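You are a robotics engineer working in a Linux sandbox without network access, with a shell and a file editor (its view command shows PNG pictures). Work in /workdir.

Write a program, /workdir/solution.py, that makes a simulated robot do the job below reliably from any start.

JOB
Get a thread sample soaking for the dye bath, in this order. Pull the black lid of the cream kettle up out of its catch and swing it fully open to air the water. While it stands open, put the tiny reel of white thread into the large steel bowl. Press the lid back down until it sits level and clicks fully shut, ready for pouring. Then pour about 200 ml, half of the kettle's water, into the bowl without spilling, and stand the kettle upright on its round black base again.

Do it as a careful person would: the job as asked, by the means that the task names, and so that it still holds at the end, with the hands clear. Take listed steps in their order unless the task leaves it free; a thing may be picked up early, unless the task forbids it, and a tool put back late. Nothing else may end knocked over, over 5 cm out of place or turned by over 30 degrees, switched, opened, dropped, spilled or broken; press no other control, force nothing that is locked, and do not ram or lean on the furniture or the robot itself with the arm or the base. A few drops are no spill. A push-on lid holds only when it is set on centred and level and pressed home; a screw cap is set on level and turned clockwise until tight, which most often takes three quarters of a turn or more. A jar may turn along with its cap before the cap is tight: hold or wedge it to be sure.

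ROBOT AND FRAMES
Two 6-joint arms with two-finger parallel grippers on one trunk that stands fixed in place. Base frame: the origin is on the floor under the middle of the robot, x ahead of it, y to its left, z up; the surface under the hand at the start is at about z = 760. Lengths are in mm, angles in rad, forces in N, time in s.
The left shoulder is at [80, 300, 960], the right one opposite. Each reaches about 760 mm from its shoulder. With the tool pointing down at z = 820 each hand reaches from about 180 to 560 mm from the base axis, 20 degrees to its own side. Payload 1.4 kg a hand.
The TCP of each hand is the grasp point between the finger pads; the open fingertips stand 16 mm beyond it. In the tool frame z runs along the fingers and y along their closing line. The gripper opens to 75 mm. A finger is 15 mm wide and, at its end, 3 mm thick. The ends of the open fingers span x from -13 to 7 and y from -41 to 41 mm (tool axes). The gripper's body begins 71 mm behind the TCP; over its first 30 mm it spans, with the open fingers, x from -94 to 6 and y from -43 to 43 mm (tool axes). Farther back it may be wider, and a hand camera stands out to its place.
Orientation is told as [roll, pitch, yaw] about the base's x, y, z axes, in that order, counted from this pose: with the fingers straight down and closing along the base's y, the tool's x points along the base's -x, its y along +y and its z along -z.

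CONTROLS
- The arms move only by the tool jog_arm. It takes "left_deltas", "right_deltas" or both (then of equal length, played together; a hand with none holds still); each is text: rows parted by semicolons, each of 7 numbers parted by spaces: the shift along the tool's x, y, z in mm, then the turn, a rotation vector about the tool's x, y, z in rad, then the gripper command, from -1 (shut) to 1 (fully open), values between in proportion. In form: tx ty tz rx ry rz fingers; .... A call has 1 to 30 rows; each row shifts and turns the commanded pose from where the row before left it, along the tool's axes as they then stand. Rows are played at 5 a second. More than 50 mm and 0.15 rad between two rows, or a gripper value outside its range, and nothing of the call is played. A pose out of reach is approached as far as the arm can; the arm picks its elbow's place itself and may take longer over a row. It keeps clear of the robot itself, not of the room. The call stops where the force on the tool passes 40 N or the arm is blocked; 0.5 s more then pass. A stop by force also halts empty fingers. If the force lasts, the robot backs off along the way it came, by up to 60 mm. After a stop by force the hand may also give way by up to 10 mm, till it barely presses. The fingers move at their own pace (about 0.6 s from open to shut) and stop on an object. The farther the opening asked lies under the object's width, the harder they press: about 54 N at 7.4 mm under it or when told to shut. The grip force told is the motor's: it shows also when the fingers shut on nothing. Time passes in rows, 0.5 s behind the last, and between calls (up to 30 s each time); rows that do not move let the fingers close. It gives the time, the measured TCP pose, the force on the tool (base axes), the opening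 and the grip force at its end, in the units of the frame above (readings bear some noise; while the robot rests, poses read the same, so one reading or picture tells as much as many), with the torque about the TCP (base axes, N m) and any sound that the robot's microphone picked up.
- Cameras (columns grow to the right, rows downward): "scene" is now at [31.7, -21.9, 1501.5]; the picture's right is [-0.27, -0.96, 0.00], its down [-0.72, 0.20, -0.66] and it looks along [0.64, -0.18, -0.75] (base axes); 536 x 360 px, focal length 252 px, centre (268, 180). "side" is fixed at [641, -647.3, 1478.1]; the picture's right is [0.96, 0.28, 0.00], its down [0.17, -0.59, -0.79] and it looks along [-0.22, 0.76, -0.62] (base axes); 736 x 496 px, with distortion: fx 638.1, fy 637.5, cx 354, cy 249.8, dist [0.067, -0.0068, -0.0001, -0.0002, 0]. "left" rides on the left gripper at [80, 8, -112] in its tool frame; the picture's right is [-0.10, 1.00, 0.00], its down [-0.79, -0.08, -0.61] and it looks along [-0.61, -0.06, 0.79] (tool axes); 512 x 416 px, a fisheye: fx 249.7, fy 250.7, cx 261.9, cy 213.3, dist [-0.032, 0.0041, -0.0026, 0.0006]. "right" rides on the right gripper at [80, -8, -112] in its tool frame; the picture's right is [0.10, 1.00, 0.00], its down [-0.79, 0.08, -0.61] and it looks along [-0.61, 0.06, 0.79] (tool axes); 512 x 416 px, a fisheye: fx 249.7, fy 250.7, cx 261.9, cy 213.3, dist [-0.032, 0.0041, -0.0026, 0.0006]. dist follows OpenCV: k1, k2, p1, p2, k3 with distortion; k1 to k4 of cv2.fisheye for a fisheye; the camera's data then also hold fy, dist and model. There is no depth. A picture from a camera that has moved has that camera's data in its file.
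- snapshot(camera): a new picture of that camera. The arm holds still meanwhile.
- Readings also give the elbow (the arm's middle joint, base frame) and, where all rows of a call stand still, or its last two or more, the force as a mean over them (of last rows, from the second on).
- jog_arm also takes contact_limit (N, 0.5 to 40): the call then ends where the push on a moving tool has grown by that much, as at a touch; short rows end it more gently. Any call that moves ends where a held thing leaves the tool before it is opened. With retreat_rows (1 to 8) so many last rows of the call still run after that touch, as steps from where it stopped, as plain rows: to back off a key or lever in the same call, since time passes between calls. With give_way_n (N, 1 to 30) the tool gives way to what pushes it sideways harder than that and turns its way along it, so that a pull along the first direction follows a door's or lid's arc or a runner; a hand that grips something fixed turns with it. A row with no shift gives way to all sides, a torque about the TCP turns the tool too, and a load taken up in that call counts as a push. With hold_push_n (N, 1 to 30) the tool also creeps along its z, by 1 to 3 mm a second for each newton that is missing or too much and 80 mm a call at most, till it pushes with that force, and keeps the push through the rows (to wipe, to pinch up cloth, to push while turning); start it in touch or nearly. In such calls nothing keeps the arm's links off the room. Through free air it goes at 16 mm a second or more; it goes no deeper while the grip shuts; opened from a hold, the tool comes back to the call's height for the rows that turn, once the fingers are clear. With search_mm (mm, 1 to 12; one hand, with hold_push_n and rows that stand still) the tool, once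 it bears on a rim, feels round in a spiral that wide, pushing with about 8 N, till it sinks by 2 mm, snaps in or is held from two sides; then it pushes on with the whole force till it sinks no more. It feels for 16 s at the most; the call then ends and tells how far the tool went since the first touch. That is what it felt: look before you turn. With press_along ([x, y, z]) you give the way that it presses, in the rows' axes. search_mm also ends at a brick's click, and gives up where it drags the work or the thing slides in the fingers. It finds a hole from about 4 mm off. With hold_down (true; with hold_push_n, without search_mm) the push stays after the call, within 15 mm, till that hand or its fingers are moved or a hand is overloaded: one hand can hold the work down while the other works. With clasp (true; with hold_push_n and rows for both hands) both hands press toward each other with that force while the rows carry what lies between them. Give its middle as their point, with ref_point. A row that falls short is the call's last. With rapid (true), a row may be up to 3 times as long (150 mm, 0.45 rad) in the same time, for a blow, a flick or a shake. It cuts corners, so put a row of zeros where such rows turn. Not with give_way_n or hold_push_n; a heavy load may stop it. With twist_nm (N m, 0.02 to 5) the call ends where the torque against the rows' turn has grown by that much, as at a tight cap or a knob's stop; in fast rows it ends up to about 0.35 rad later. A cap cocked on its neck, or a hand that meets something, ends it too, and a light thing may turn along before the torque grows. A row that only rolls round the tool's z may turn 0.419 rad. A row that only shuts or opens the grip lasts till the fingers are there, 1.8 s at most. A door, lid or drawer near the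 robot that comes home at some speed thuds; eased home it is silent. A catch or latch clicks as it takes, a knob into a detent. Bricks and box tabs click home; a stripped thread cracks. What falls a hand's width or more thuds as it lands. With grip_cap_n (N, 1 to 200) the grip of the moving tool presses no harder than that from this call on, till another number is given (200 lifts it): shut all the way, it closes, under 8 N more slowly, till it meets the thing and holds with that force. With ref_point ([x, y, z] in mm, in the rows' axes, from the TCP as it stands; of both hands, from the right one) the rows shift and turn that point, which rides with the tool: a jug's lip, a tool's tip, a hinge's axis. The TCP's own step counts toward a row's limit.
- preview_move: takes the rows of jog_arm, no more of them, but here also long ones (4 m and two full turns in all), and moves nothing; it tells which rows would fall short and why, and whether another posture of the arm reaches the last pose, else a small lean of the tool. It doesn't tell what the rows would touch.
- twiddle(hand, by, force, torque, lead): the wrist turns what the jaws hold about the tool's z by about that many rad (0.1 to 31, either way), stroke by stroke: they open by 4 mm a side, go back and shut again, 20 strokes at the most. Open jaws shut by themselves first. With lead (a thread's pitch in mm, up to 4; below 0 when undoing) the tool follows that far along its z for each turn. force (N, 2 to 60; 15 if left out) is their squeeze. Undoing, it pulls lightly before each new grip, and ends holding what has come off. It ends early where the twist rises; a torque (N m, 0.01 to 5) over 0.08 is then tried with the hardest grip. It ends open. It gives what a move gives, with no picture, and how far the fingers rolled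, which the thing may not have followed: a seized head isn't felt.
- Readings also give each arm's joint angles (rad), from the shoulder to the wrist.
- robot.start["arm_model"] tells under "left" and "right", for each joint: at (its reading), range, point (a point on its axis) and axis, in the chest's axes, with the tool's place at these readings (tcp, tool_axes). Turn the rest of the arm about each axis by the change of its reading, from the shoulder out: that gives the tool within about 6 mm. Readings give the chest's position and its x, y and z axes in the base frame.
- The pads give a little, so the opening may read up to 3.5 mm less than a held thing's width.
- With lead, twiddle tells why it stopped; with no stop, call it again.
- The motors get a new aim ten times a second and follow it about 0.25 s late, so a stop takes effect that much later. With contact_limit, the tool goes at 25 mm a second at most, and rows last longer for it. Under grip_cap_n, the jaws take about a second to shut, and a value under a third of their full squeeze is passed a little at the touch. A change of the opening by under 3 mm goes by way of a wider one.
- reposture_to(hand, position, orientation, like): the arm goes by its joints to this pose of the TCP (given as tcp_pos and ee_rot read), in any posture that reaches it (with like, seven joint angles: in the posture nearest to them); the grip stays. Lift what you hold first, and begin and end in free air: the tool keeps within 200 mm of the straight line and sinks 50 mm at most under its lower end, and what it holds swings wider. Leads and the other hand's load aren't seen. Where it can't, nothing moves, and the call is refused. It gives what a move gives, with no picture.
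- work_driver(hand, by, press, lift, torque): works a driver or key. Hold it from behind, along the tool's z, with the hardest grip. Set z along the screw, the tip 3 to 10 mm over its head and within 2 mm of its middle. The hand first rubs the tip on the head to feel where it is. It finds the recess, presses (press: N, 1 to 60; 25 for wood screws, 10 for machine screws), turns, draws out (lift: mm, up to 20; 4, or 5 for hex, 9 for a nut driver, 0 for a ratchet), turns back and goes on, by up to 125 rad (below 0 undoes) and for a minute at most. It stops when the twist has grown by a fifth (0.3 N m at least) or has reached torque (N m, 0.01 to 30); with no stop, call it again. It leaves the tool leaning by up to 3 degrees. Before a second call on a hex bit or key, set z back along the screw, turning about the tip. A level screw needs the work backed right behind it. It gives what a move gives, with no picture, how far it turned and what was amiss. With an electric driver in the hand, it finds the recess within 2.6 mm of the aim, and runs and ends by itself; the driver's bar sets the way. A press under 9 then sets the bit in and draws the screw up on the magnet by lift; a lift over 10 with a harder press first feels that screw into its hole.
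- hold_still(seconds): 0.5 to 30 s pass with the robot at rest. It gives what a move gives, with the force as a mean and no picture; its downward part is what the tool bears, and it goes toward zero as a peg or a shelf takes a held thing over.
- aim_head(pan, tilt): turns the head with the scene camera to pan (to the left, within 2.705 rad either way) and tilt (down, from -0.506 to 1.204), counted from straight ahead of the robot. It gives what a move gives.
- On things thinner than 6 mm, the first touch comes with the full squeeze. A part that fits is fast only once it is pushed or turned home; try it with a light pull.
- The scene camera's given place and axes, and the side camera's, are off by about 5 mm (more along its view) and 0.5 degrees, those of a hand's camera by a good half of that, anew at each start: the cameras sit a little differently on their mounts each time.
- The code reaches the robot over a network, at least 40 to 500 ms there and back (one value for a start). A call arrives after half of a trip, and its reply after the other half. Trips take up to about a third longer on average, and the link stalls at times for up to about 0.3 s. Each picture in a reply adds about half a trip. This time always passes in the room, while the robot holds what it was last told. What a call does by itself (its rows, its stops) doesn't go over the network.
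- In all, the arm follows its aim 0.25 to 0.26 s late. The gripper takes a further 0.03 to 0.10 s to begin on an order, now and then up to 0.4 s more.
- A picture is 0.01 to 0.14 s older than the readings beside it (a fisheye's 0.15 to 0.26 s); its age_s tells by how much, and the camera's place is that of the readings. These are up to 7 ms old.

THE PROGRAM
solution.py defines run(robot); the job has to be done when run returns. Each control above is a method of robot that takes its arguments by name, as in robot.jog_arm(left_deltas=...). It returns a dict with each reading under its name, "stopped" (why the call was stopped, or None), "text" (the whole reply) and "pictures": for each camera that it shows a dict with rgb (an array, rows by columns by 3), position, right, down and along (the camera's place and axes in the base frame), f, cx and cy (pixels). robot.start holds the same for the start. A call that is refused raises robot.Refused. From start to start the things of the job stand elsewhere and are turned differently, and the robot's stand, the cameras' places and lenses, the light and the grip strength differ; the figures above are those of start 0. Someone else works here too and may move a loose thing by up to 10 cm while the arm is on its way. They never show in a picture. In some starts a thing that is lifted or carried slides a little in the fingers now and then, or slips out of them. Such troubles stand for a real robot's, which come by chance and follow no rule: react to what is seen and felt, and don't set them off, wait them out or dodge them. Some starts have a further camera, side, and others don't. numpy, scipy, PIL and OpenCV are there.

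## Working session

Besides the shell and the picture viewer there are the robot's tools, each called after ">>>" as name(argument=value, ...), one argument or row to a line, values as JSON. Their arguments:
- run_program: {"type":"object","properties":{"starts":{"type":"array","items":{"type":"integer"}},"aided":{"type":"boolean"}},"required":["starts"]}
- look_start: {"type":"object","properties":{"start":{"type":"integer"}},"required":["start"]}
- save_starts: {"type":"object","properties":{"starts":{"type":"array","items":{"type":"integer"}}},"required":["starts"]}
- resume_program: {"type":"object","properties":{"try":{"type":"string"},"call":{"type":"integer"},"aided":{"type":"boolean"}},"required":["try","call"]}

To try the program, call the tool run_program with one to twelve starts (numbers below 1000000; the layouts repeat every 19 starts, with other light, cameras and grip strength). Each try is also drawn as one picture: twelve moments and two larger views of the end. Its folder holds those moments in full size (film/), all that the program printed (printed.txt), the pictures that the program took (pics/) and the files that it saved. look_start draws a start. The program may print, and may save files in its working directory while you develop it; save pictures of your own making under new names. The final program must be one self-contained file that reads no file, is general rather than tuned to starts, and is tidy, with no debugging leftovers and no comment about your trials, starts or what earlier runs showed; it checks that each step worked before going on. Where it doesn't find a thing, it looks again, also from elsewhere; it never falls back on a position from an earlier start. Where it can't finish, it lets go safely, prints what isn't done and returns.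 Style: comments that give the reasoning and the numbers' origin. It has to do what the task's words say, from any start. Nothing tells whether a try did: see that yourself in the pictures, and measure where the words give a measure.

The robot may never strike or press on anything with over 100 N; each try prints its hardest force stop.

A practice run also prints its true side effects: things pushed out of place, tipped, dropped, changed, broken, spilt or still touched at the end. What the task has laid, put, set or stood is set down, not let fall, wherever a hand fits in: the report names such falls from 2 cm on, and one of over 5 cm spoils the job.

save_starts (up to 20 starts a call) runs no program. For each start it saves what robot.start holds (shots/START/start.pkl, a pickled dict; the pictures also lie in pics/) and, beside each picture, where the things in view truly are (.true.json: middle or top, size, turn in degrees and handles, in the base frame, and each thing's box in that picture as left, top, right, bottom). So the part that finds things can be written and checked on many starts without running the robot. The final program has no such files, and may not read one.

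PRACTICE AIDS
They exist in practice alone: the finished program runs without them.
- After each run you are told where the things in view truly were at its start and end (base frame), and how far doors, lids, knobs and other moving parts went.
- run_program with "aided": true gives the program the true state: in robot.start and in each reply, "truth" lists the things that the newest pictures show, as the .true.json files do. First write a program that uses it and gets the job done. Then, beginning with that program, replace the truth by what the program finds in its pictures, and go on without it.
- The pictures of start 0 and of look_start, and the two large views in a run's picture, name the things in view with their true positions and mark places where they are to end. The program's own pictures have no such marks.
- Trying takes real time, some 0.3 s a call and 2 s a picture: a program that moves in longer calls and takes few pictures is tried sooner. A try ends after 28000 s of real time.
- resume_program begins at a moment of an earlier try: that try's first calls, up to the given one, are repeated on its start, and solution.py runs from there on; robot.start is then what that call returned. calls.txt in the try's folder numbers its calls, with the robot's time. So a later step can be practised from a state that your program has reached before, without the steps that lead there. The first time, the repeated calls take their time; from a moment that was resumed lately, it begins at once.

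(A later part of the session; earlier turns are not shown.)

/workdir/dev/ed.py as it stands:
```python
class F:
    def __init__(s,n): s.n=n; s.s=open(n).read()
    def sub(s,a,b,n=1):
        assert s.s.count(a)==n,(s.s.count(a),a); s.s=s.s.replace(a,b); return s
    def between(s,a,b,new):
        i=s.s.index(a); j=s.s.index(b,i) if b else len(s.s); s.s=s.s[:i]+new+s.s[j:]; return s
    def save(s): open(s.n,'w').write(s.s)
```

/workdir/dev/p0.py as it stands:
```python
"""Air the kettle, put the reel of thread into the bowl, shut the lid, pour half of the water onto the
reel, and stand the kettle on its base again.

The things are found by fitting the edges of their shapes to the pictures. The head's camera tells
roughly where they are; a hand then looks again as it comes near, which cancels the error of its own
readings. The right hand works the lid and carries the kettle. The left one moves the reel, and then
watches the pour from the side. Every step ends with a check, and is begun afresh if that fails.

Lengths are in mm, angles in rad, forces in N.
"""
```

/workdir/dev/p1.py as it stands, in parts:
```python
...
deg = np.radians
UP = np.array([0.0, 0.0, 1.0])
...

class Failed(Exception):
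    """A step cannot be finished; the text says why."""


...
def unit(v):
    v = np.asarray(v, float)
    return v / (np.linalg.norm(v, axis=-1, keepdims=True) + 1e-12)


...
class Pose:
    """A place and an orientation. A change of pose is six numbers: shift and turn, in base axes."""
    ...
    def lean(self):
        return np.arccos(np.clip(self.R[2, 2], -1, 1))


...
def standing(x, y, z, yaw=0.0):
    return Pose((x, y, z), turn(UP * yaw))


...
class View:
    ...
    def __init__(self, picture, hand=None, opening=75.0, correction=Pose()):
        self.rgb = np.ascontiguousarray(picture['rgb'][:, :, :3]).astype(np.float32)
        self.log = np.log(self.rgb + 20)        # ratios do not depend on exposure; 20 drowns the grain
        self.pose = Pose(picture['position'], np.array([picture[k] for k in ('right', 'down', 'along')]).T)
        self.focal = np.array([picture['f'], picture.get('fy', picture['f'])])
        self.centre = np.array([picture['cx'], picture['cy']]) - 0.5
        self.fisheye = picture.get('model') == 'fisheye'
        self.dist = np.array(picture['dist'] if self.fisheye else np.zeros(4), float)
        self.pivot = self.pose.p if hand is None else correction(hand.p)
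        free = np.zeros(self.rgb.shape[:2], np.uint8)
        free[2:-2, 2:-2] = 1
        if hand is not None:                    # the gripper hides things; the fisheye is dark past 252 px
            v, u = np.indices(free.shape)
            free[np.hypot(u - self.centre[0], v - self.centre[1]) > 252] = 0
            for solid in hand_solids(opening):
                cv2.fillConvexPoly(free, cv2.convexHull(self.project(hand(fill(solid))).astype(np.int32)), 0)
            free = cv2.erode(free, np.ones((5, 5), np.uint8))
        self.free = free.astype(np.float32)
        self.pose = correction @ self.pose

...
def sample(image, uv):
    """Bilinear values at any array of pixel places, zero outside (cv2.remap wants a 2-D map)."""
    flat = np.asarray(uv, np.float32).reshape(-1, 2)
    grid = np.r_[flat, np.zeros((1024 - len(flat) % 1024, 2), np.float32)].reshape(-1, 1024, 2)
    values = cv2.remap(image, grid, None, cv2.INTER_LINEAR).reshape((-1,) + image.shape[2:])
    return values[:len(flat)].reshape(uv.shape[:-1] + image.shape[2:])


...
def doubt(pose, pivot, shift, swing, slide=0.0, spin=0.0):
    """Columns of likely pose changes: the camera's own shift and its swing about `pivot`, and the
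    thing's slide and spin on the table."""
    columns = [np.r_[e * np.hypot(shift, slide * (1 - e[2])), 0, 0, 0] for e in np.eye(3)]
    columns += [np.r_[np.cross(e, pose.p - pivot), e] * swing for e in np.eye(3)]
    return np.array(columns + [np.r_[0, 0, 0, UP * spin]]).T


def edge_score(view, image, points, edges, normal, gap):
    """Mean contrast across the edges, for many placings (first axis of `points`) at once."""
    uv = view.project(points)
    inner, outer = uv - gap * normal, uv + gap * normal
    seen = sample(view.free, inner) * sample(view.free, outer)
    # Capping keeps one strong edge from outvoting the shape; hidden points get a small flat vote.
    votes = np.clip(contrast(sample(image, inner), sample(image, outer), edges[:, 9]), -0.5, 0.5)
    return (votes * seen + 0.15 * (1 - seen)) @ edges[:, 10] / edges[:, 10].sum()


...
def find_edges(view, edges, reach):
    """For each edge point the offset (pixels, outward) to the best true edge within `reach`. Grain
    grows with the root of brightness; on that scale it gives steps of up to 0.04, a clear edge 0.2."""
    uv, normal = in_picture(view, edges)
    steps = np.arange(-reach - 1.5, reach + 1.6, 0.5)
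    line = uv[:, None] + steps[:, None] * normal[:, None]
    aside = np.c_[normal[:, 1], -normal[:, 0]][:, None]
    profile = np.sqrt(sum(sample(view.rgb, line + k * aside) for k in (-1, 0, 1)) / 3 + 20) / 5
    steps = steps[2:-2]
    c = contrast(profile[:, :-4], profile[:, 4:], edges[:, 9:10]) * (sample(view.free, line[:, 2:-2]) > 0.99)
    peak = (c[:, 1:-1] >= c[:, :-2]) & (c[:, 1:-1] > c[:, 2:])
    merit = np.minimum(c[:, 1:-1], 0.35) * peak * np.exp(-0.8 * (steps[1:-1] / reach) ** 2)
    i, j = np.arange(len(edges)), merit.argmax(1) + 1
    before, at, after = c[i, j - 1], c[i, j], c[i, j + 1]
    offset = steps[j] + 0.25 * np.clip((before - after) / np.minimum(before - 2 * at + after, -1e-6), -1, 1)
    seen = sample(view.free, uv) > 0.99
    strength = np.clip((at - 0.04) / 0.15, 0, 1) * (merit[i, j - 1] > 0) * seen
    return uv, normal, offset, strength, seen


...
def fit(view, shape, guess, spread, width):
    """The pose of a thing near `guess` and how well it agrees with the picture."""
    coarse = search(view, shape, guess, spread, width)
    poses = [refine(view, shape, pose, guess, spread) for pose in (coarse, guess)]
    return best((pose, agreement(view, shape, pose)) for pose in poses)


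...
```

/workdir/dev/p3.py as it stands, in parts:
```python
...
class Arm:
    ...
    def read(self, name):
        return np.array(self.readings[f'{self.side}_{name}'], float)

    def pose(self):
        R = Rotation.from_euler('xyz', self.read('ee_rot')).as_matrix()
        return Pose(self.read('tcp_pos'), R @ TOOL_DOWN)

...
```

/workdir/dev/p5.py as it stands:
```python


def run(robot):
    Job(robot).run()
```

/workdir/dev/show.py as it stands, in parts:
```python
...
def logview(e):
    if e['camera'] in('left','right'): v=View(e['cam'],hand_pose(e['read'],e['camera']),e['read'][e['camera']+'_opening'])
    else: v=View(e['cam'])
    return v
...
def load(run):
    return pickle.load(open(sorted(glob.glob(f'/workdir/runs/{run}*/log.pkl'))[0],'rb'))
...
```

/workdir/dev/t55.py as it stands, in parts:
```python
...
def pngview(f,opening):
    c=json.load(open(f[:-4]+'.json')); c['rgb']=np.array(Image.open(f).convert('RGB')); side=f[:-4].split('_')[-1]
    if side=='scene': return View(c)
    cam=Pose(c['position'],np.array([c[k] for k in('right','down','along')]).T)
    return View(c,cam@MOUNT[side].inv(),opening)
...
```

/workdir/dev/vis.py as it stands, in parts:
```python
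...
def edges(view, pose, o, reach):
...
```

```bash
cd /workdir/dev; python3 - <<'E'
from ed import F
f=F('p1.py')
f.sub("""        self.log = np.log(self.rgb + 20)        # ratios do not depend on exposure; 20 drowns the grain
""","""        self.log = np.log(self.rgb + 20)        # ratios do not depend on exposure; 20 drowns the grain
        self.burnt = np.clip((self.rgb.min(2) - 235) / 15, 0, 1)        # 1 where it is overexposed to white
""")
f.sub("""    seen = sample(view.free, inner) * sample(view.free, outer)
""","""    seen = sample(view.free, inner) * sample(view.free, outer)
    if OPT['coarse']: seen = seen * (1 - sample(view.burnt, outer) * (edges[:, 9] > 0))
""")
f.sub("""    seen = sample(view.free, uv) > 0.99
""","""    inner, outer = (sample(view.burnt, uv + (offset + side)[:, None] * normal) for side in (-1.5, 1.5))
    offset += OPT['bloom'] * (outer - inner)
    seen = sample(view.free, uv) > 0.99
    if OPT['hide']: seen &= sample(view.burnt, uv + OPT['hide'] * normal) * (edges[:, 9] > 0) < 0.5
""")
f.sub("class Failed(","OPT = dict(coarse=0, bloom=0, hide=0)\n\nclass Failed(")
f.save()
E
cat > t56.py <<'E'
exec(open('/workdir/dev/t55.py').read().split("if __name__=='__main__':\n  ims")[0])
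L={e['n']:e for e in load('054')}
V=[pngview(f'/workdir/runs/053_start450413/pics/{n}_left.png',25) for n in (156,163,171,181)]
for opt in ((0,0,0),(0,.7,0),(0,1.1,0),(0,1.5,0),(0,1.1,3),(1,1.1,3),(1,1.5,3)):
    OPT.update(zip(('coarse','bloom','hide'),opt)); line=f'{opt} bowl'
    for v in V:
        g=standing(638,132,760); P,s=fit(v,bowl_shape,g,doubt(g,v.pivot,11,deg(4),5,.1),9); line+=f' {s:.2f}{P(UP*124).round().astype(int)}{np.degrees(P.lean()):.0f}'
    line+=' reel'
    for n in (33,42,51,104):
        e=L[n]; v=logview(e); f=max(e['fits'],key=lambda f:f['score']); G=Pose(*f['guess'])
        q,s=fit(v,reel_shape,G,np.c_[doubt(G,v.pivot,9,deg(1.5),6,.25),np.r_[20*unit(G.p-v.pose.p),0,0,0]],5); line+=f' {s:.2f} d{np.linalg.norm(q.p-v.pose.p):.0f}'
    print(line)
E
python3 t56.py
```

```text
(0, 0, 0) bowl 0.45[663 118 933]10 0.45[658 117 923]8 0.21[659 111 907]10 0.52[652 119 911]5 reel 0.63 d309 0.65 d307 0.68 d301 0.65 d295
(0, 0.7, 0) bowl 0.44[663 118 932]10 0.47[659 117 925]8 0.20[659 111 906]9 0.52[651 119 910]6 reel 0.68 d314 0.70 d311 0.76 d305 0.78 d298
(0, 1.1, 0) bowl 0.45[663 118 932]10 0.46[659 117 925]8 0.21[659 110 905]9 0.52[651 119 909]6 reel 0.76 d318 0.80 d314 0.86 d308 0.84 d300
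(0, 1.5, 0) bowl 0.46[662 118 932]11 0.46[658 117 925]8 0.21[658 110 904]9 0.51[650 119 909]6 reel 0.81 d319 0.82 d316 0.90 d310 0.86 d304
(0, 1.1, 3) bowl 0.61[663 118 932]10 0.67[659 117 925]8 0.25[659 110 904]9 0.62[651 119 909]6 reel 0.76 d318 0.80 d314 0.86 d308 0.84 d301
(1, 1.1, 3) bowl 0.21[660 114 896]3 0.67[659 117 925]8 0.27[659 111 911]10 0.63[651 119 909]6 reel 0.76 d318 0.80 d314 0.86 d308 0.84 d301
(1, 1.5, 3) bowl 0.19[659 113 894]4 0.67[658 117 925]8 0.25[660 111 906]9 0.63[651 119 909]6 reel 0.81 d319 0.83 d316 0.90 d310 0.86 d304
```

```bash
cd /workdir; ls; md5sum solution.py dev/final_v3.py; ls dev | head -200; cat dev/mkfinal.sh dev/mk2.sh
```

```text
dev
pics
runs
shots
solution.py
start0
30919b30226373bf9eab484204bcd3a9  solution.py
30919b30226373bf9eab484204bcd3a9  dev/final_v3.py
K.pkl
aid.py
bundle.py
dbg.py
dbg2.py
dv.py
e1.py
e10x.py
e11x.py
e12x.py
e13x.py
e14x.py
e15.py
e16.py
e17.py
e18.py
e19.py
e2.py
e20.py
e21.py
e3.py
e4.py
e5.py
e6.py
e7.py
e8.py
e9x.py
ed.py
exlib.py
final_v1.py
final_v2.py
final_v3.py
fits.pkl
geo.py
go.py
kshape.py
mk.sh
mk2.sh
mkfinal.sh
mkset.py
mont.py
p0.py
p1.py
p1_pre.py
p1_v7.py
p2.py
p2_pre.py
p2_v1.py
p2_v2.py
p2_v3.py
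p2_v7.py
p3.py
p3_pre.py
p3_v1.py
p3_v7.py
p4.py
p4_pre.py
p4_v1.py
p4_v2.py
p4_v3.py
p4_v4.py
p4_v5.py
p4_v6.py
p4_v7.py
p5.py
peak.sh
reach.py
set.pkl
shape.py
show.py
strip.py
t1.py
t10.py
t11.py
t12.py
t13.py
t14.py
t15.py
t16.py
t17.py
t18.py
t19.py
t2.py
t20.py
t21.py
t22.py
t23.py
t24.py
t25.py
t26.py
t27.py
t28.py
t29.py
t3.py
t30.py
t31.py
t32.py
t33.py
t34.py
t35.py
t36.py
t37.py
t38.py
t39.py
t4.py
t40.py
t41.py
t42.py
t43.py
t44.py
t45.out
t45.py
t46.py
t47.py
t48.py
t49.py
t5.py
t50.py
t51.py
t52.py
t53.py
t54.py
t55.py
t56.py
t6.py
t7.py
t8.py
t9.py
vis.py
#!/bin/bash
cd /workdir/dev; cat p0.py p1.py p2.py p3.py p4.py p5.py | grep -v -E '^\s*(note|DEV)\(' > ../solution.py; python3 -m py_compile ../solution.py; rm -rf ../__pycache__
#!/bin/bash
cd /workdir/dev; cat p1.py p2.py p3.py p4.py dv.py "$@" > ../solution.py
```

```bash
cd /workdir/dev; diff p1.py p1_v7.py; diff p2.py p2_v7.py; wc -l p0.py p1.py p2.py p3.py p4.py p5.py; cat p0.py p1.py
```

```text
13,14d12
< OPT = dict(coarse=0, bloom=0, hide=0)
< 
112d109
<         self.burnt = np.clip((self.rgb.min(2) - 235) / 15, 0, 1)        # 1 where it is overexposed to white
227d223
<     if OPT['coarse']: seen = seen * (1 - sample(view.burnt, outer) * (edges[:, 9] > 0))
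272,273d267
<     inner, outer = (sample(view.burnt, uv + (offset + side)[:, None] * normal) for side in (-1.5, 1.5))
<     offset += OPT['bloom'] * (outer - inner)
275d268
<     if OPT['hide']: seen &= sample(view.burnt, uv + OPT['hide'] * normal) * (edges[:, 9] > 0) < 0.5
   10 p0.py
  335 p1.py
  197 p2.py
  153 p3.py
  578 p4.py
    4 p5.py
 1277 total
"""Air the kettle, put the reel of thread into the bowl, shut the lid, pour half of the water onto the
reel, and stand the kettle on its base again.

The things are found by fitting the edges of their shapes to the pictures. The head's camera tells
roughly where they are; a hand then looks again as it comes near, which cancels the error of its own
readings. The right hand works the lid and carries the kettle. The left one moves the reel, and then
watches the pour from the side. Every step ends with a check, and is begun afresh if that fails.

Lengths are in mm, angles in rad, forces in N.
"""
import itertools

import cv2
import numpy as np
from scipy.spatial.transform import Rotation

deg = np.radians
UP = np.array([0.0, 0.0, 1.0])
TOOL_DOWN = np.diag([-1.0, 1.0, -1.0])      # the tool's axes at roll, pitch and yaw zero
TABLE = 760.0                               # the work surface, from the task sheet


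OPT = dict(coarse=0, bloom=0, hide=0)

class Failed(Exception):
    """A step cannot be finished; the text says why."""


class FellShort(Failed):
    """A move ends, or would end, at the limit of a joint."""


# ------------------------------------------------------------------ geometry

def unit(v):
    v = np.asarray(v, float)
    return v / (np.linalg.norm(v, axis=-1, keepdims=True) + 1e-12)


def turn(vector):
    return Rotation.from_rotvec(np.asarray(vector, float)).as_matrix()


class Pose:
    """A place and an orientation. A change of pose is six numbers: shift and turn, in base axes."""

    def __init__(self, p=(0, 0, 0), R=np.eye(3)):
        self.p, self.R = np.array(p, float), np.array(R, float)

    def __matmul__(self, other):
        return Pose(self.p + self.R @ other.p, self.R @ other.R)

    def __call__(self, points):
        return np.asarray(points, float) @ self.R.T + self.p

    def inv(self):
        return Pose(-self.R.T @ self.p, self.R.T)

    def moved(self, change):
        return Pose(self.p + change[:3], turn(change[3:]) @ self.R)

    def minus(self, other):
        return np.r_[self.p - other.p, Rotation.from_matrix(self.R @ other.R.T).as_rotvec()]

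    def shifted(self, shift):
        return Pose(self.p + shift, self.R)

    def back(self, mm):
        """A tool pose drawn back along its fingers."""
        return self.shifted(-mm * self.R[:, 2])

    def upright(self, about=(0, 0, 0)):
        """The same without its lean; the point `about` of the thing stays where it is."""
        R = turn(UP * self.yaw())
        return Pose(self(about) - R @ about, R)

    def yaw(self):
        return np.arctan2(self.R[1, 0] - self.R[0, 1], self.R[0, 0] + self.R[1, 1])

    def lean(self):
        return np.arccos(np.clip(self.R[2, 2], -1, 1))


def angle_between(one, other):
    return np.linalg.norm(one.minus(other)[3:])


def standing(x, y, z, yaw=0.0):
    return Pose((x, y, z), turn(UP * yaw))


def pointing(pitch, yaw):
    """Tool axes: fingers `pitch` below level towards `yaw`, closing level, camera underneath."""
    return turn(UP * yaw) @ turn((0, pitch - np.pi / 2, 0)) @ TOOL_DOWN


def hand_solids(opening):
    """The gripper as convex pieces in the tool frame, from the task sheet and its own camera."""
    solids = [[(x, y, z) for x in (-96, 10) for y in (-50, 50) for z in (-72, -90)],      # rails
              [(x, y, z) for x in (-96, -45) for y in (-50, 50) for z in (-52, -72)],     # slides
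              [(x, y, z) for x in (-75, -10) for y in (-33, 33) for z in (-90, -190)]]    # motors
    wedge = ((-13, 0, 16), (7, 0, 16), (-13, 3, 16), (7, 3, 16), (-62, 0, -42), (-62, 20, -55),
             (12, 0, -66), (12, 25, -58), (12, 25, -70), (-62, 0, -70), (-62, 25, -70))
    solids += [[(x, s * (opening / 2 + y), z) for x, y, z in wedge] for s in (-1, 1)]
    return [np.array(s, float) for s in solids]


def fill(solid):
    """Points all over a convex piece: along the lines between any two of its corners."""
    t = np.linspace(0, 1, 5)[:, None, None, None]
    return np.unique((solid[None, :, None] * t + solid[None, None] * (1 - t)).reshape(-1, 3), axis=0)


# ------------------------------------------------------------------ pictures

class View:
    """A picture with its camera. For a hand's camera `hand` is the tool pose that goes with it."""

    def __init__(self, picture, hand=None, opening=75.0, correction=Pose()):
        self.rgb = np.ascontiguousarray(picture['rgb'][:, :, :3]).astype(np.float32)
        self.log = np.log(self.rgb + 20)        # ratios do not depend on exposure; 20 drowns the grain
        self.burnt = np.clip((self.rgb.min(2) - 235) / 15, 0, 1)        # 1 where it is overexposed to white
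        self.pose = Pose(picture['position'], np.array([picture[k] for k in ('right', 'down', 'along')]).T)
        self.focal = np.array([picture['f'], picture.get('fy', picture['f'])])
        self.centre = np.array([picture['cx'], picture['cy']]) - 0.5
        self.fisheye = picture.get('model') == 'fisheye'
        self.dist = np.array(picture['dist'] if self.fisheye else np.zeros(4), float)
        self.pivot = self.pose.p if hand is None else correction(hand.p)
        free = np.zeros(self.rgb.shape[:2], np.uint8)
        free[2:-2, 2:-2] = 1
        if hand is not None:                    # the gripper hides things; the fisheye is dark past 252 px
            v, u = np.indices(free.shape)
            free[np.hypot(u - self.centre[0], v - self.centre[1]) > 252] = 0
            for solid in hand_solids(opening):
                cv2.fillConvexPoly(free, cv2.convexHull(self.project(hand(fill(solid))).astype(np.int32)), 0)
            free = cv2.erode(free, np.ones((5, 5), np.uint8))
        self.free = free.astype(np.float32)
        self.pose = correction @ self.pose

    def project(self, points):
        c = (np.asarray(points, float) - self.pose.p) @ self.pose.R
        r = np.hypot(c[..., 0], c[..., 1]) + 1e-9
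        if self.fisheye:
            a, k = np.arctan2(r, c[..., 2]), self.dist
            a2 = a * a
            a = a * (1 + a2 * (k[0] + a2 * (k[1] + a2 * (k[2] + a2 * k[3]))))
        else:
            a = r / np.maximum(c[..., 2], 1.0)
        return c[..., :2] * (a / r)[..., None] * self.focal + self.centre


def sample(image, uv):
    """Bilinear values at any array of pixel places, zero outside (cv2.remap wants a 2-D map)."""
    flat = np.asarray(uv, np.float32).reshape(-1, 2)
    grid = np.r_[flat, np.zeros((1024 - len(flat) % 1024, 2), np.float32)].reshape(-1, 1024, 2)
    values = cv2.remap(image, grid, None, cv2.INTER_LINEAR).reshape((-1,) + image.shape[2:])
    return values[:len(flat)].reshape(uv.shape[:-1] + image.shape[2:])


# A thing is known by its shape: a function that gives, for an eye in the thing's own frame, the
# edges that this eye sees. Each row holds a point, the edge's direction, the way out of the thing,
# a sign (1: brighter inside, -1: darker inside, 0: either) and a weight.

def curve(points, out, sign, weight=1.0):
    n = len(points)
    return np.c_[points, unit(np.gradient(points, axis=0)), np.broadcast_to(out, (n, 3)),
                 np.full(n, sign), np.full(n, weight)]


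def arc(r, z, start=0.0, end=2 * np.pi, n=32):
    a = start + (end - start) * (np.arange(n) + 0.5) / n
    return np.c_[r * np.cos(a), r * np.sin(a), np.full(n, float(z))]


def circle(r, z, sign, weight=1.0, start=0.0, end=2 * np.pi, n=32):
    points = arc(r, z, start, end, n)
    return curve(points, points * (1, 1, 0), sign, weight)


def flanks(eye, low, high, n, sign, weight=1.0):
    """The two edges of a cone between the (radius, height) pairs, and the angles where they lie."""
    r_eye = low[0] + (high[0] - low[0]) * (eye[2] - low[1]) / (high[1] - low[1])
    half = np.arccos(np.clip(r_eye / (np.hypot(eye[0], eye[1]) + 1e-9), -1, 1))
    angles = np.arctan2(eye[1], eye[0]) + np.array([-half, half])
    r, z = np.linspace(low, high, n).T
    return [curve(np.c_[r * np.cos(a), r * np.sin(a), z], (np.cos(a), np.sin(a), 0), sign, weight)
            for a in angles], angles


def silhouette(eye, solid, n, sign, weight=1.0):
    """The outline of a convex solid that is given by points on it."""
    middle = solid.mean(0)
    axes = np.linalg.svd((middle - eye)[None])[2]
    seen = (solid - eye) @ axes.T
    flat = seen[:, 1:] / seen[:, :1]
    loop = cv2.convexHull(flat.astype(np.float32), returnPoints=False)[:, 0]
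    loop = np.r_[loop, loop[0]]
    way = np.r_[0, np.cumsum(np.linalg.norm(np.diff(flat[loop], axis=0), axis=1))]
    at = way[-1] * (np.arange(n) + 0.5) / n
    points = np.stack([np.interp(at, way, solid[loop, i]) for i in range(3)], 1)
    return curve(points, points - middle, sign, weight)


def placed(edges, pose):
    return np.c_[pose(edges[:, :3]), edges[:, 3:6] @ pose.R.T, edges[:, 6:9] @ pose.R.T, edges[:, 9:]]


def in_picture(view, edges):
    """Pixel places of edges given in the base frame, and their outward normals in the picture."""
    uv = view.project(edges[:, :3])
    along = unit(view.project(edges[:, :3] + 0.1 * edges[:, 3:6]) - uv)
    normal = np.c_[-along[:, 1], along[:, 0]]
    out = view.project(edges[:, :3] + 0.1 * unit(edges[:, 6:9])) - uv
    return uv, normal * np.where((out * normal).sum(1) < 0, -1, 1)[:, None]


def contrast(inner, outer, sign):
    """How well two colours fit an edge of this sign; a change of hue counts for unsigned ones."""
    d = inner - outer
    bright = (d[..., 0] + d[..., 1] + d[..., 2]) / 3
    return np.where(sign == 0, np.abs(bright) + np.abs(d[..., 0] - d[..., 2]), sign * bright)


def doubt(pose, pivot, shift, swing, slide=0.0, spin=0.0):
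    """Columns of likely pose changes: the camera's own shift and its swing about `pivot`, and the
    thing's slide and spin on the table."""
    columns = [np.r_[e * np.hypot(shift, slide * (1 - e[2])), 0, 0, 0] for e in np.eye(3)]
    columns += [np.r_[np.cross(e, pose.p - pivot), e] * swing for e in np.eye(3)]
    return np.array(columns + [np.r_[0, 0, 0, UP * spin]]).T


def edge_score(view, image, points, edges, normal, gap):
    """Mean contrast across the edges, for many placings (first axis of `points`) at once."""
    uv = view.project(points)
    inner, outer = uv - gap * normal, uv + gap * normal
    seen = sample(view.free, inner) * sample(view.free, outer)
    if OPT['coarse']: seen = seen * (1 - sample(view.burnt, outer) * (edges[:, 9] > 0))
    # Capping keeps one strong edge from outvoting the shape; hidden points get a small flat vote.
    votes = np.clip(contrast(sample(image, inner), sample(image, outer), edges[:, 9]), -0.5, 0.5)
    return (votes * seen + 0.15 * (1 - seen)) @ edges[:, 10] / edges[:, 10].sum()


def search(view, shape, guess, spread, width, n=1200):
    """Coarse fit: draw poses from `spread`, keep the best and narrow down, from blurred to sharp.
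    Contrast is taken no farther from an edge than `width`, half the thing's thinnest main part."""
    rng = np.random.default_rng(0)
    k = spread.shape[1]
    draws, pose = rng.normal(size=(3 * n, k)), guess
    draws[0] = 0
    for gap in (14, 9, 6, 4, 2.5):
        edges = shape(pose.inv()(view.pose.p))
        now = placed(edges, pose)
        gaps = np.clip(width * view.focal[0] / np.linalg.norm(now[:, :3] - view.pose.p, axis=1), 1.5, gap)
        image = cv2.GaussianBlur(view.log, (0, 0), np.median(gaps) / 2)
        changes = draws @ spread.T
        points = edges[:, :3] @ (turn(changes[:, 3:]) @ guess.R).transpose(0, 2, 1)
        points += (guess.p + changes[:, :3])[:, None]
        score = edge_score(view, image, points, edges, in_picture(view, now)[1], gaps[:, None])
        top = draws[np.argsort(0.0015 * (draws ** 2).sum(1) - score)[:40]]
        pose = guess.moved(spread @ top[0])
        scatter = rng.multivariate_normal(np.zeros(k), 0.25 * np.cov(top.T) + 0.002 * np.eye(k), n)
        draws = top[(40 * rng.random(n) ** 2).astype(int)] + scatter
        draws[:5] = top[:5]
    return pose


def find_edges(view, edges, reach):
    """For each edge point the offset (pixels, outward) to the best true edge within `reach`. Grain
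    grows with the root of brightness; on that scale it gives steps of up to 0.04, a clear edge 0.2."""
    uv, normal = in_picture(view, edges)
    steps = np.arange(-reach - 1.5, reach + 1.6, 0.5)
    line = uv[:, None] + steps[:, None] * normal[:, None]
    aside = np.c_[normal[:, 1], -normal[:, 0]][:, None]
    profile = np.sqrt(sum(sample(view.rgb, line + k * aside) for k in (-1, 0, 1)) / 3 + 20) / 5
    steps = steps[2:-2]
    c = contrast(profile[:, :-4], profile[:, 4:], edges[:, 9:10]) * (sample(view.free, line[:, 2:-2]) > 0.99)
    peak = (c[:, 1:-1] >= c[:, :-2]) & (c[:, 1:-1] > c[:, 2:])
    merit = np.minimum(c[:, 1:-1], 0.35) * peak * np.exp(-0.8 * (steps[1:-1] / reach) ** 2)
    i, j = np.arange(len(edges)), merit.argmax(1) + 1
    before, at, after = c[i, j - 1], c[i, j], c[i, j + 1]
    offset = steps[j] + 0.25 * np.clip((before - after) / np.minimum(before - 2 * at + after, -1e-6), -1, 1)
    inner, outer = (sample(view.burnt, uv + (offset + side)[:, None] * normal) for side in (-1.5, 1.5))
    offset += OPT['bloom'] * (outer - inner)
    seen = sample(view.free, uv) > 0.99
    if OPT['hide']: seen &= sample(view.burnt, uv + OPT['hide'] * normal) * (edges[:, 9] > 0) < 0.5
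    strength = np.clip((at - 0.04) / 0.15, 0, 1) * (merit[i, j - 1] > 0) * seen
    return uv, normal, offset, strength, seen


def agreement(view, shape, pose):
    """The share of the shape's edges that the picture shows within about a pixel. A shape that is
    mostly out of sight cannot score."""
    edges = placed(shape(pose.inv()(view.pose.p)), pose)
    _, _, offset, strength, seen = find_edges(view, edges, 2)
    hits = np.minimum(2 * strength, 1) * np.exp(-0.4 * offset ** 2)
    return hits @ edges[:, 10] / max(seen @ edges[:, 10], 0.5 * edges[:, 10].sum(), 1)


def refine(view, shape, pose, guess, spread, reaches=(5, 4, 3, 3, 2, 2, 2)):
    """Fine fit: robust least squares of the shape onto the nearest edges, held by the guess."""
    hold = np.linalg.inv(spread @ spread.T + np.diag([1e-4] * 3 + [1e-8] * 3))
    for reach in reaches:
        edges = placed(shape(pose.inv()(view.pose.p)), pose)
        uv, normal, offset, strength, _ = find_edges(view, edges, reach)
        slope = np.array([((view.project(edges[:, :3] + e / 10) - uv) * normal).sum(1) * 10 for e in np.eye(3)]).T
        J = np.c_[slope, np.cross(edges[:, :3] - pose.p, slope)]
        change = np.zeros(6)
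        for _ in range(4):
            w = strength * edges[:, 10] / (1 + ((offset - J @ change) / (0.4 * reach)) ** 2) ** 2
            change = np.linalg.solve((J.T * w) @ J + hold, (J.T * w) @ offset - hold @ pose.minus(guess))
        pose = pose.moved(change)
    return pose


def best(fits):
    return max(fits, key=lambda found: found[1])


def fit(view, shape, guess, spread, width):
    """The pose of a thing near `guess` and how well it agrees with the picture."""
    coarse = search(view, shape, guess, spread, width)
    poses = [refine(view, shape, pose, guess, spread) for pose in (coarse, guess)]
    return best((pose, agreement(view, shape, pose)) for pose in poses)


def sweep(view, shape, pose, step, gap, count):
    """Slide a shape, posed as given, all over the table; the best places, best first."""
    image = cv2.GaussianBlur(view.log, (0, 0), gap / 2)
    tile = np.arange(-50 + step / 2, 50, step)
    shifts = np.stack(np.meshgrid(tile, tile, [0.0]), -1).reshape(-1, 3)
    places, scores = [], []
    for x in np.arange(250, 851, 100):          # all that the arms can reach, and a margin
        for y in np.arange(-550, 551, 100):     # edges look much the same within one tile
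            middle = Pose((x, y, pose.p[2]), pose.R)
            edges = placed(shape(middle.inv()(view.pose.p)), middle)
            normal = in_picture(view, edges)[1]
            scores.append(edge_score(view, image, edges[:, :3] + shifts[:, None], edges, normal, gap))
            places.append(middle.p + shifts)
    places, scores = np.vstack(places), np.concatenate(scores)
    found = []
    for _ in range(count):
        found.append(Pose(places[scores.argmax()], pose.R))
        scores[np.linalg.norm(places - found[-1].p, axis=1) < 4 * step] = -1
    return found
```

```bash
cd /workdir/dev; cat p2.py p3.py
```

```text
# ------------------------------------------------------------------ the things
# All sizes here are measures of the things, triangulated from the cameras' pictures. The kettle's frame
# lies in the middle of its underside, with x towards the spout; the bowl's under its middle; the reel's
# in its middle, with z along its hole.

SEAT = TABLE + 16                   # the kettle's underside when it stands on its base
HINGE = np.array([-62.0, 0.0, 199.0])
KNOB = np.array([12.5, 0.0, 220.5])
LID_OPEN = deg(82)                  # the hinge's stop
LIP = np.array([80.0, 0.0, 195.0])
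HANDLE = np.array([-125.0, 0.0, 95.0])
MIDDLE = np.array([0.0, 0.0, 100.0])
RIM, RIM_Z, FLOOR, FLOOR_Z = 128.0, 124.0, 56.0, 3.0        # the bowl
WALL = np.array([(FLOOR, FLOOR_Z), (76, 20), (91, 40), (103, 65), (113, 95), (120, RIM_Z)])     # inside
REEL_R, REEL_HALF = 14.0, 21.5

LID_PROFILE = (53, 191), (58, 196.5), (58, 200.5), (50, 203), (30, 206.5), (5, 207.5)       # radius, height
LID_SOLID = np.vstack([arc(r, z, n=48) for r, z in LID_PROFILE])
LID_SOLID[:, 0] = np.minimum(LID_SOLID[:, 0], 40)           # it is cut off short of the spout
KNOB_SOLID = np.vstack([arc(r, z) for r, z in ((8, -4.5), (11, -2), (11, 2), (9, 4))]) + KNOB


def kettle_radius(z):
    return 78.7 - 0.11 * (z - 19.4)


def handle_line():
    """The handle's middle line: out from the top, down at a slant, and back in."""
    a = np.linspace(0, np.pi / 2, 5)
    x = np.r_[-68, -77, -89 - 29.8 * np.sin(a), np.full(8, -118.8), -89 - 29.8 * np.cos(a), -82]
    z = np.r_[183.3, 183.3, 153.5 + 29.8 * np.cos(a), np.linspace(153.5, 75, 10)[1:-1], 75 - 29.8 * np.sin(a), 45.2]
    x = x - 8.4 * (183.3 - z) / 138 * np.clip((-x - 79) / 40, 0, 1)
    return np.c_[x, 0 * x, z - np.where(z > 120, 6.0, 5.0) * (x + 118.8) / 60]


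def lid_pose(angle):
    """Where the lid stands in the kettle's frame when it is opened by `angle`."""
    return Pose(HINGE, turn((0, -angle, 0))) @ Pose(-HINGE)


def unhidden(edges, eye):
    """Without the edges that the kettle's own body hides."""
    steps = np.array([4, 10, 20, 35, 55, 80, 110])[:, None]
    way = edges[:, None, :3] + unit(eye - edges[:, :3])[:, None] * steps
    inside = np.hypot(way[..., 0], way[..., 1]) < kettle_radius(way[..., 2]) - 1.5
    return edges[~(inside & (way[..., 2] > 0) & (way[..., 2] < 196)).any(1)]


def kettle_round(eye):
    """What looks the same however the kettle is turned: the cream cone between its black ends."""
    parts, (a0, a1) = flanks(eye, (kettle_radius(28), 28), (kettle_radius(165), 165), 18, 0)
    foot, top = arc(77.8, 19.4, a0 + 0.1, a1 - 0.1, 24), arc(58.0, 192.7, a0 + 0.1, a1 - 0.1, 24)
    return np.vstack(parts + [curve(foot, -UP, 1), curve(top, UP, 1)])


def kettle_marks(eye):
    """What tells how the kettle is turned: the black handle and the black frame of the gauge."""
    line = handle_line()
    aside = unit(np.cross(np.gradient(line, axis=0), line - eye))
    parts = [curve(line + s * 10.8 * aside, s * aside, -1) for s in (-1, 1)]
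    z = np.linspace(43, 140, 8)
    for s, end in ((-1, 37.6), (1, 145.6)):
        a = 1.35 + s * 0.17 * (kettle_radius(z) / 69) ** 0.19
        parts.append(curve(np.c_[kettle_radius(z) * np.cos(a), kettle_radius(z) * np.sin(a), z], (-s, 0, 0), -1))
        parts.append(curve(arc(kettle_radius(end), end, 1.23, 1.47, 3), s * UP, -1))
    return unhidden(np.vstack(parts), eye)


def kettle_body(eye):
    """The kettle without its lid. The spout bulges out of the cone's upper rim."""
    cone = kettle_round(eye)
    return np.vstack([unhidden(cone[(cone[:, 2] < 190) | (cone[:, 0] < 36)], eye), kettle_marks(eye)])


def lid_shape(angle):
    def shape(eye):
        lid = lid_pose(angle)
        near = lid.inv()(eye)
        plate, knob = silhouette(near, LID_SOLID, 40, 0, 0.5), silhouette(near, KNOB_SOLID, 16, -1)
        return unhidden(placed(np.vstack([plate, knob]), lid), eye)
    return shape


def kettle_shape(angle):
    return lambda eye: np.vstack([kettle_body(eye), lid_shape(angle)(eye)])


def base_shape(eye):
    """The empty base, a dish: the far side of its rim, outside and in, and the dark near side."""
    _, (a0, a1) = flanks(eye, (89, 0), (89, 20), 2, 0)
    a2 = a0 + 2 * np.pi
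    return np.vstack([circle(86.2, 28.3, 0, 1, a1, a2, 20), circle(89.1, 24.4, 1, 1, a0, a1, 20),
                      circle(79, 21, -1, 1, a1 + 0.2, a2 - 0.2, 16), circle(87.4, 4.5, -1, 1, a0, a1, 20)])


def bowl_shape(eye):
    """The bright rim, and the edge of the flat floor as far as it shows over the rim."""
    floor = circle(FLOOR + 2, FLOOR_Z + 1, 1, 0.7, n=32)
    way = floor[:, :3] + (eye - floor[:, :3]) * (RIM_Z - FLOOR_Z) / (eye[2] - FLOOR_Z)
    return np.vstack([circle(RIM, RIM_Z, 1, n=72), floor[np.hypot(way[:, 0], way[:, 1]) < RIM - 12]])


def reel_shape(eye):
    """The white flange that faces the eye, the far flange, and the greyer thread between them."""
    end = REEL_HALF if eye[2] > 0 else -REEL_HALF
    parts, (a0, a1) = flanks(eye, (12.5, -15), (12.5, 15), 5, 0, 0.5)
    near = np.vstack([arc(REEL_R, end), arc(REEL_R, end * 0.88)])
    parts += [silhouette(eye, near, 24, 1), curve(arc(REEL_R, -end, a0, a1, 10), -end * UP, 1)]
    return np.vstack(parts)


# ------------------------------------------------------------------ finding them

# A true outline agrees by 0.7 and more. Chance edges give about a third near one guess (a half for the
# small reel on the streaky table), but up to 0.7 where the best of a whole cluttered table is taken.
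SURE, SURE_ANYWHERE = 0.55, 0.72


def candidates(view, shape, z):
    """The three best fits of a round thing that stands anywhere on the table."""
    return [fit(view, shape, pose, doubt(pose, view.pivot, 4, 0.01, 8), 9)
            for pose in sweep(view, shape, standing(0, 0, z), 10, 3, 3)]


def locate_kettle(view):
    """First the cone, then the way that handle and gauge are turned; a cone of yarn has neither. Their
    edges are counted, less the third that chance gives: a mean would favour a pose that hides them."""
    def marks(pose):
        return (agreement(view, kettle_marks, pose) - 0.35) * len(kettle_marks(pose.inv()(view.pose.p)))

    fits = []
    for cone, _ in candidates(view, kettle_round, SEAT):
        turned = [cone @ standing(0, 0, 0, yaw) for yaw in deg(np.arange(0, 360, 3))]
        first, *others = sorted(turned, key=marks, reverse=True)
        for pose in first, next(other for other in others if angle_between(other, first) > deg(15)):
            fits.append(fit(view, kettle_body, pose, doubt(pose, view.pivot, 3, 0.005, 3, 0.08), 9))
    return max(fits, key=lambda found: marks(found[0]))


def locate_lid(view, kettle):
    """The angle by which the lid stands open, and how well it agrees."""
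    return best((angle, agreement(view, lid_shape(angle), kettle)) for angle in deg(np.arange(0.0, 87.0)))


def locate_held(view, guess, hand):
    """The kettle in the hand: near `guess`, or else slid down as far as its handle's top corner, where
    it twists. The cone alone can agree by 0.6, so a fit that is little better is not trusted yet."""
    creep = np.c_[doubt(guess, hand.p, 4, deg(2.5)), doubt(guess, guess(MIDDLE), 2, deg(1))]
    fits = [fit(view, kettle_shape(0), guess, creep, 9)]
    for slide, twist in itertools.product((30, 55, 0), deg([0, -35, 35])):
        if best(fits)[1] < 0.64:
            pose = guess @ Pose(HANDLE, turn(UP * twist)) @ Pose(-HANDLE - UP * slide)
            fits.append(fit(view, kettle_shape(0), pose, doubt(pose, hand.p, 8, deg(14)), 9))
    return best(fits)


def white_spots(view, bowl, kettle, middle, radius):
    """Where the reel may be within `radius` of `middle`, likeliest first. On a map of the table, 3 mm a
    cell, it is solid white over 9 mm with less white all round; the lamps' glare is streaky and wears away."""
    steps = np.arange(-radius - 60, radius + 60, 3.0)
    places = np.stack(np.meshgrid(middle[0] + steps, middle[1] + steps, [TABLE + 30]), -1)[:, :, 0]
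    free = view.free.copy()
    for solid in (bowl(np.vstack([arc(RIM, RIM_Z), arc(FLOOR, 0)])), kettle(np.vstack([arc(78, 0), arc(60, 200)]))):
        cv2.fillConvexPoly(free, cv2.convexHull(view.project(solid).astype(np.int32)), 0)
    uv = view.project(places)
    white = sample(view.rgb.min(2), uv)
    core = cv2.GaussianBlur(cv2.erode(white, np.ones((3, 3), np.uint8)), (0, 0), 1)
    soft = cv2.GaussianBlur(np.where(sample(view.free, uv) > 0.5, white, 160).astype(np.float32), (0, 0), 1.5)
    ring = np.sort([np.roll(soft, step, (0, 1)) for step in arc(15, 0, n=12)[:, :2].round().astype(int)], 0)[-3]
    score, spots = (core - 0.75 * ring) * sample(free, uv), []
    score[np.linalg.norm(places[..., :2] - middle[:2], axis=-1) > radius] = -np.inf
    score[places[..., 0] < 270] = -np.inf                   # nearer than that there is no table
    for _ in range(3):
        spots.append(places[np.unravel_index(score.argmax(), score.shape)])
        score[np.linalg.norm(places - spots[-1], axis=-1) < 30] = -np.inf
    return spots


def locate_reel(view, place):
    """The reel near a place on the table: standing, or lying one of four ways."""
    poses, lying = [standing(*place[:2], TABLE + REEL_HALF)], Pose(R=turn((0, np.pi / 2, 0)))
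    poses += [standing(*place[:2], TABLE + REEL_R, yaw) @ lying for yaw in deg([0, 45, 90, 135])]
    return best(fit(view, reel_shape, pose, doubt(pose, view.pivot, 9, deg(1.5), 6, 0.25), 5) for pose in poses)


def floor_taken(bowl, view):
    """Whether something lies in the bowl. Its bare floor is smooth, with no streak more than 6 grey
    levels darker than what is round it; the reel's outline and shadow are twice that even in glare."""
    steps = np.arange(-80, 81.0)
    places = np.stack(np.meshgrid(steps, steps, [FLOOR_Z]), -1)[:, :, 0]
    uv = view.project(bowl(places))
    grey = sample(view.rgb.mean(2), uv)
    streaks = cv2.GaussianBlur(grey, (0, 0), 4) - cv2.GaussianBlur(grey, (0, 0), 1.5)
    inside = (np.hypot(places[..., 0], places[..., 1]) < FLOOR - 9) * sample(view.free, uv)
    note('floor', np.percentile(streaks * inside, 99.5))
    return np.percentile(streaks * inside, 99.5) > 8.5


# ------------------------------------------------------------------ the arms

JOINTS = [0, 1, 3, 4, 5, 6]                             # the readings' third entry is no joint
STIFFNESS = np.array([80.0, 80, 80, 10, 10, 10])       # N m/rad, from the sag under a known load


class Arm:
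    """One arm. Its joints are soft, so the command has to lead the wanted pose (`goal`): by the sag
    that a known load gives, and by `lead`, which is learnt from where the readings say it got to."""

    def __init__(self, robot, side, readings):
        self.robot, self.side, self.readings = robot, side, readings
        self.command = self.goal = self.pose()
        self.lead = np.zeros(6)
        self.opening, self.heard = 75.0, ''
        self.weight, self.balance = 0.0, np.zeros(3)    # the load (N) and its middle in the tool frame

    def read(self, name):
        return np.array(self.readings[f'{self.side}_{name}'], float)

    def pose(self):
        R = Rotation.from_euler('xyz', self.read('ee_rot')).as_matrix()
        return Pose(self.read('tcp_pos'), R @ TOOL_DOWN)

    def look(self, correction=Pose()):
        picture = self.robot.snapshot(camera=self.side)['pictures'][self.side]
        return View(picture, self.pose(), float(self.read('opening')), correction)

    def chain(self, angles):
        """The tool's pose at these joint angles, and how it shifts and turns with each joint."""
        model = self.robot.start['arm_model'][self.side]
        link, axes = Pose(self.readings['chest position']), []
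        for j in JOINTS:
            point, axis = np.array(model['point'][j], float), unit(model['axis'][j])
            axes.append((link(point), link.R @ axis))
            link = link @ Pose(point, turn(axis * (angles[j] - model['at'][j]))) @ Pose(-point)
        tool = link @ Pose(model['tcp'], np.array(model['tool_axes']).T)
        return tool, np.array([np.r_[np.cross(axis, tool.p - point), axis] for point, axis in axes]).T

    def posture(self, pose, bend=0.1):
        """Joint angles inside their ranges for a pose (damped least squares), and the miss."""
        low, high = np.array(self.robot.start['arm_model'][self.side]['range'])[JOINTS].T
        low[2] += bend
        angles, scale = self.read('joint angles'), np.repeat([1, 200], 3)
        for _ in range(40):
            tool, J = self.chain(angles)
            error, J = pose.minus(tool) * scale, J * scale[:, None]
            if np.linalg.norm(error) < 1:
                break
            change = np.linalg.solve(J.T @ J + 25 * np.eye(6), J.T @ error)
            change /= max(1, np.abs(change).max() / 0.3)
            angles[JOINTS] = np.clip(angles[JOINTS] + change, low + 0.08, high - 0.08)
        return angles, np.linalg.norm(error)

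    def reaches(self, pose, bend=0.45):
        """With this much bend left in the elbow, which is worth 2 cm of reach for corrections."""
        return self.posture(pose, bend)[1] < 1

    def braced(self, goal):
        """The command that holds the load at `goal`: each joint is bent against its share of it."""
        if not self.weight:
            return goal
        angles, lift = self.posture(goal)[0], self.weight * UP
        tool, J = self.chain(angles)
        angles[JOINTS] += J.T @ np.r_[lift, np.cross(tool.R @ self.balance, lift)] / 1000 / STIFFNESS
        return goal.moved(self.chain(angles)[0].minus(tool))

    def take_in(self, reply):
        """Keep the readings of a reply. After a call that ended early the robot commands the pose that it has."""
        self.readings.update(reply)
        self.heard += reply['text']
        if reply['stopped'] or 'out of reach' in reply['text']:
            miss = self.error()
            self.command = self.goal = self.pose()
            self.lead = np.zeros(6)
            if reply['stopped']:
                raise Failed(reply['stopped'])
            if np.linalg.norm(miss[:3]) > 10 or np.linalg.norm(miss[3:]) > deg(8):
                raise FellShort('a pose is out of reach')

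    def deltas(self, path):
        """The rows that lead from each of these poses to the next, as the argument of a call."""
        rows = [np.r_[(a.inv() @ b).minus(Pose()), self.opening / 37.5 - 1] for a, b in zip(path, path[1:])]
        return {self.side + '_deltas': ';'.join(' '.join(f'{v:.5f}' for v in row) for row in rows)}

    def meets_body(self, *way):
        """Whether the robot would stop the arm on this way, to keep it off its own trunk."""
        return 'body' in self.robot.preview_move(**self.deltas([self.command, *way]))['text']

    def move(self, *way, opening=None, step=30.0, swing=0.1):
        """Go through these poses, `step` mm and `swing` rad a row at most."""
        self.opening = self.opening if opening is None else opening
        path = [self.command]
        for goal in way or [self.goal]:
            start, change = path[-1], goal.moved(self.lead).minus(path[-1])
            n = int(max(np.linalg.norm(change[:3]) / step, np.linalg.norm(change[3:]) / swing)) + 1
            path += [start.moved(change * (i + 1) / n) for i in range(n)]
            self.goal = goal
        self.command = path[-1]
        for first in range(0, len(path) - 1, 30):
            self.take_in(self.robot.jog_arm(**self.deltas(path[first:first + 31])))

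    def travel(self, goal):
        """Go by the joints, in the posture that the arm has. This is the way to carry the kettle: under
        it the hand hangs 10 cm and more below its command, which jog_arm takes for a blocked arm."""
        command = self.braced(goal).moved(self.lead)
        angles, miss = self.posture(command)
        if miss > 15:
            raise FellShort('a pose is out of reach')
        euler = Rotation.from_matrix(command.R @ TOOL_DOWN).as_euler('xyz')
        self.take_in(self.robot.reposture_to(hand=self.side, position=command.p.tolist(),
                                             orientation=euler.tolist(), like=angles.tolist()))
        self.command, self.goal = command, goal

    def fly(self, *way, opening=None):
        """Through free air: straight as far as the joints allow, and by the joints from there."""
        try:
            self.move(*way, opening=opening, step=35, swing=0.12)
        except FellShort:
            note('short', self)
            self.travel(way[-1])

    def error(self):
        return self.goal.minus(self.pose())

    def learn(self, part):
        """Friction and sag need up to 20 mm and 3 degrees; what is missing beyond that is an obstacle."""
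        limit = np.repeat([25, deg(5)], 3)
        self.lead = np.clip(self.lead + part * self.error(), -limit, limit)

    def wait(self, seconds):
        self.take_in(self.robot.hold_still(seconds=seconds))

    def settle(self, mm=1.5, tries=4):
        """In free air: work off what friction and sag leave of the way to the goal."""
        for _ in range(tries):
            error = self.error()
            if np.linalg.norm(error[:3]) < mm and np.linalg.norm(error[3:]) < deg(mm):
                break
            self.learn(0.8)
            self.move()

    def grip(self, thinnest, thickest):
        """Shut the fingers on something of this width; the hand stays where that pulls it."""
        self.move(opening=0)
        self.goal = self.pose()
        if not thinnest <= self.read('opening') <= thickest:
            raise Failed(f"the fingers shut to {self.read('opening'):.0f} mm, which is not the right thing")

    def holds(self):
        return self.opening == 0 and self.read('opening') > 12
```

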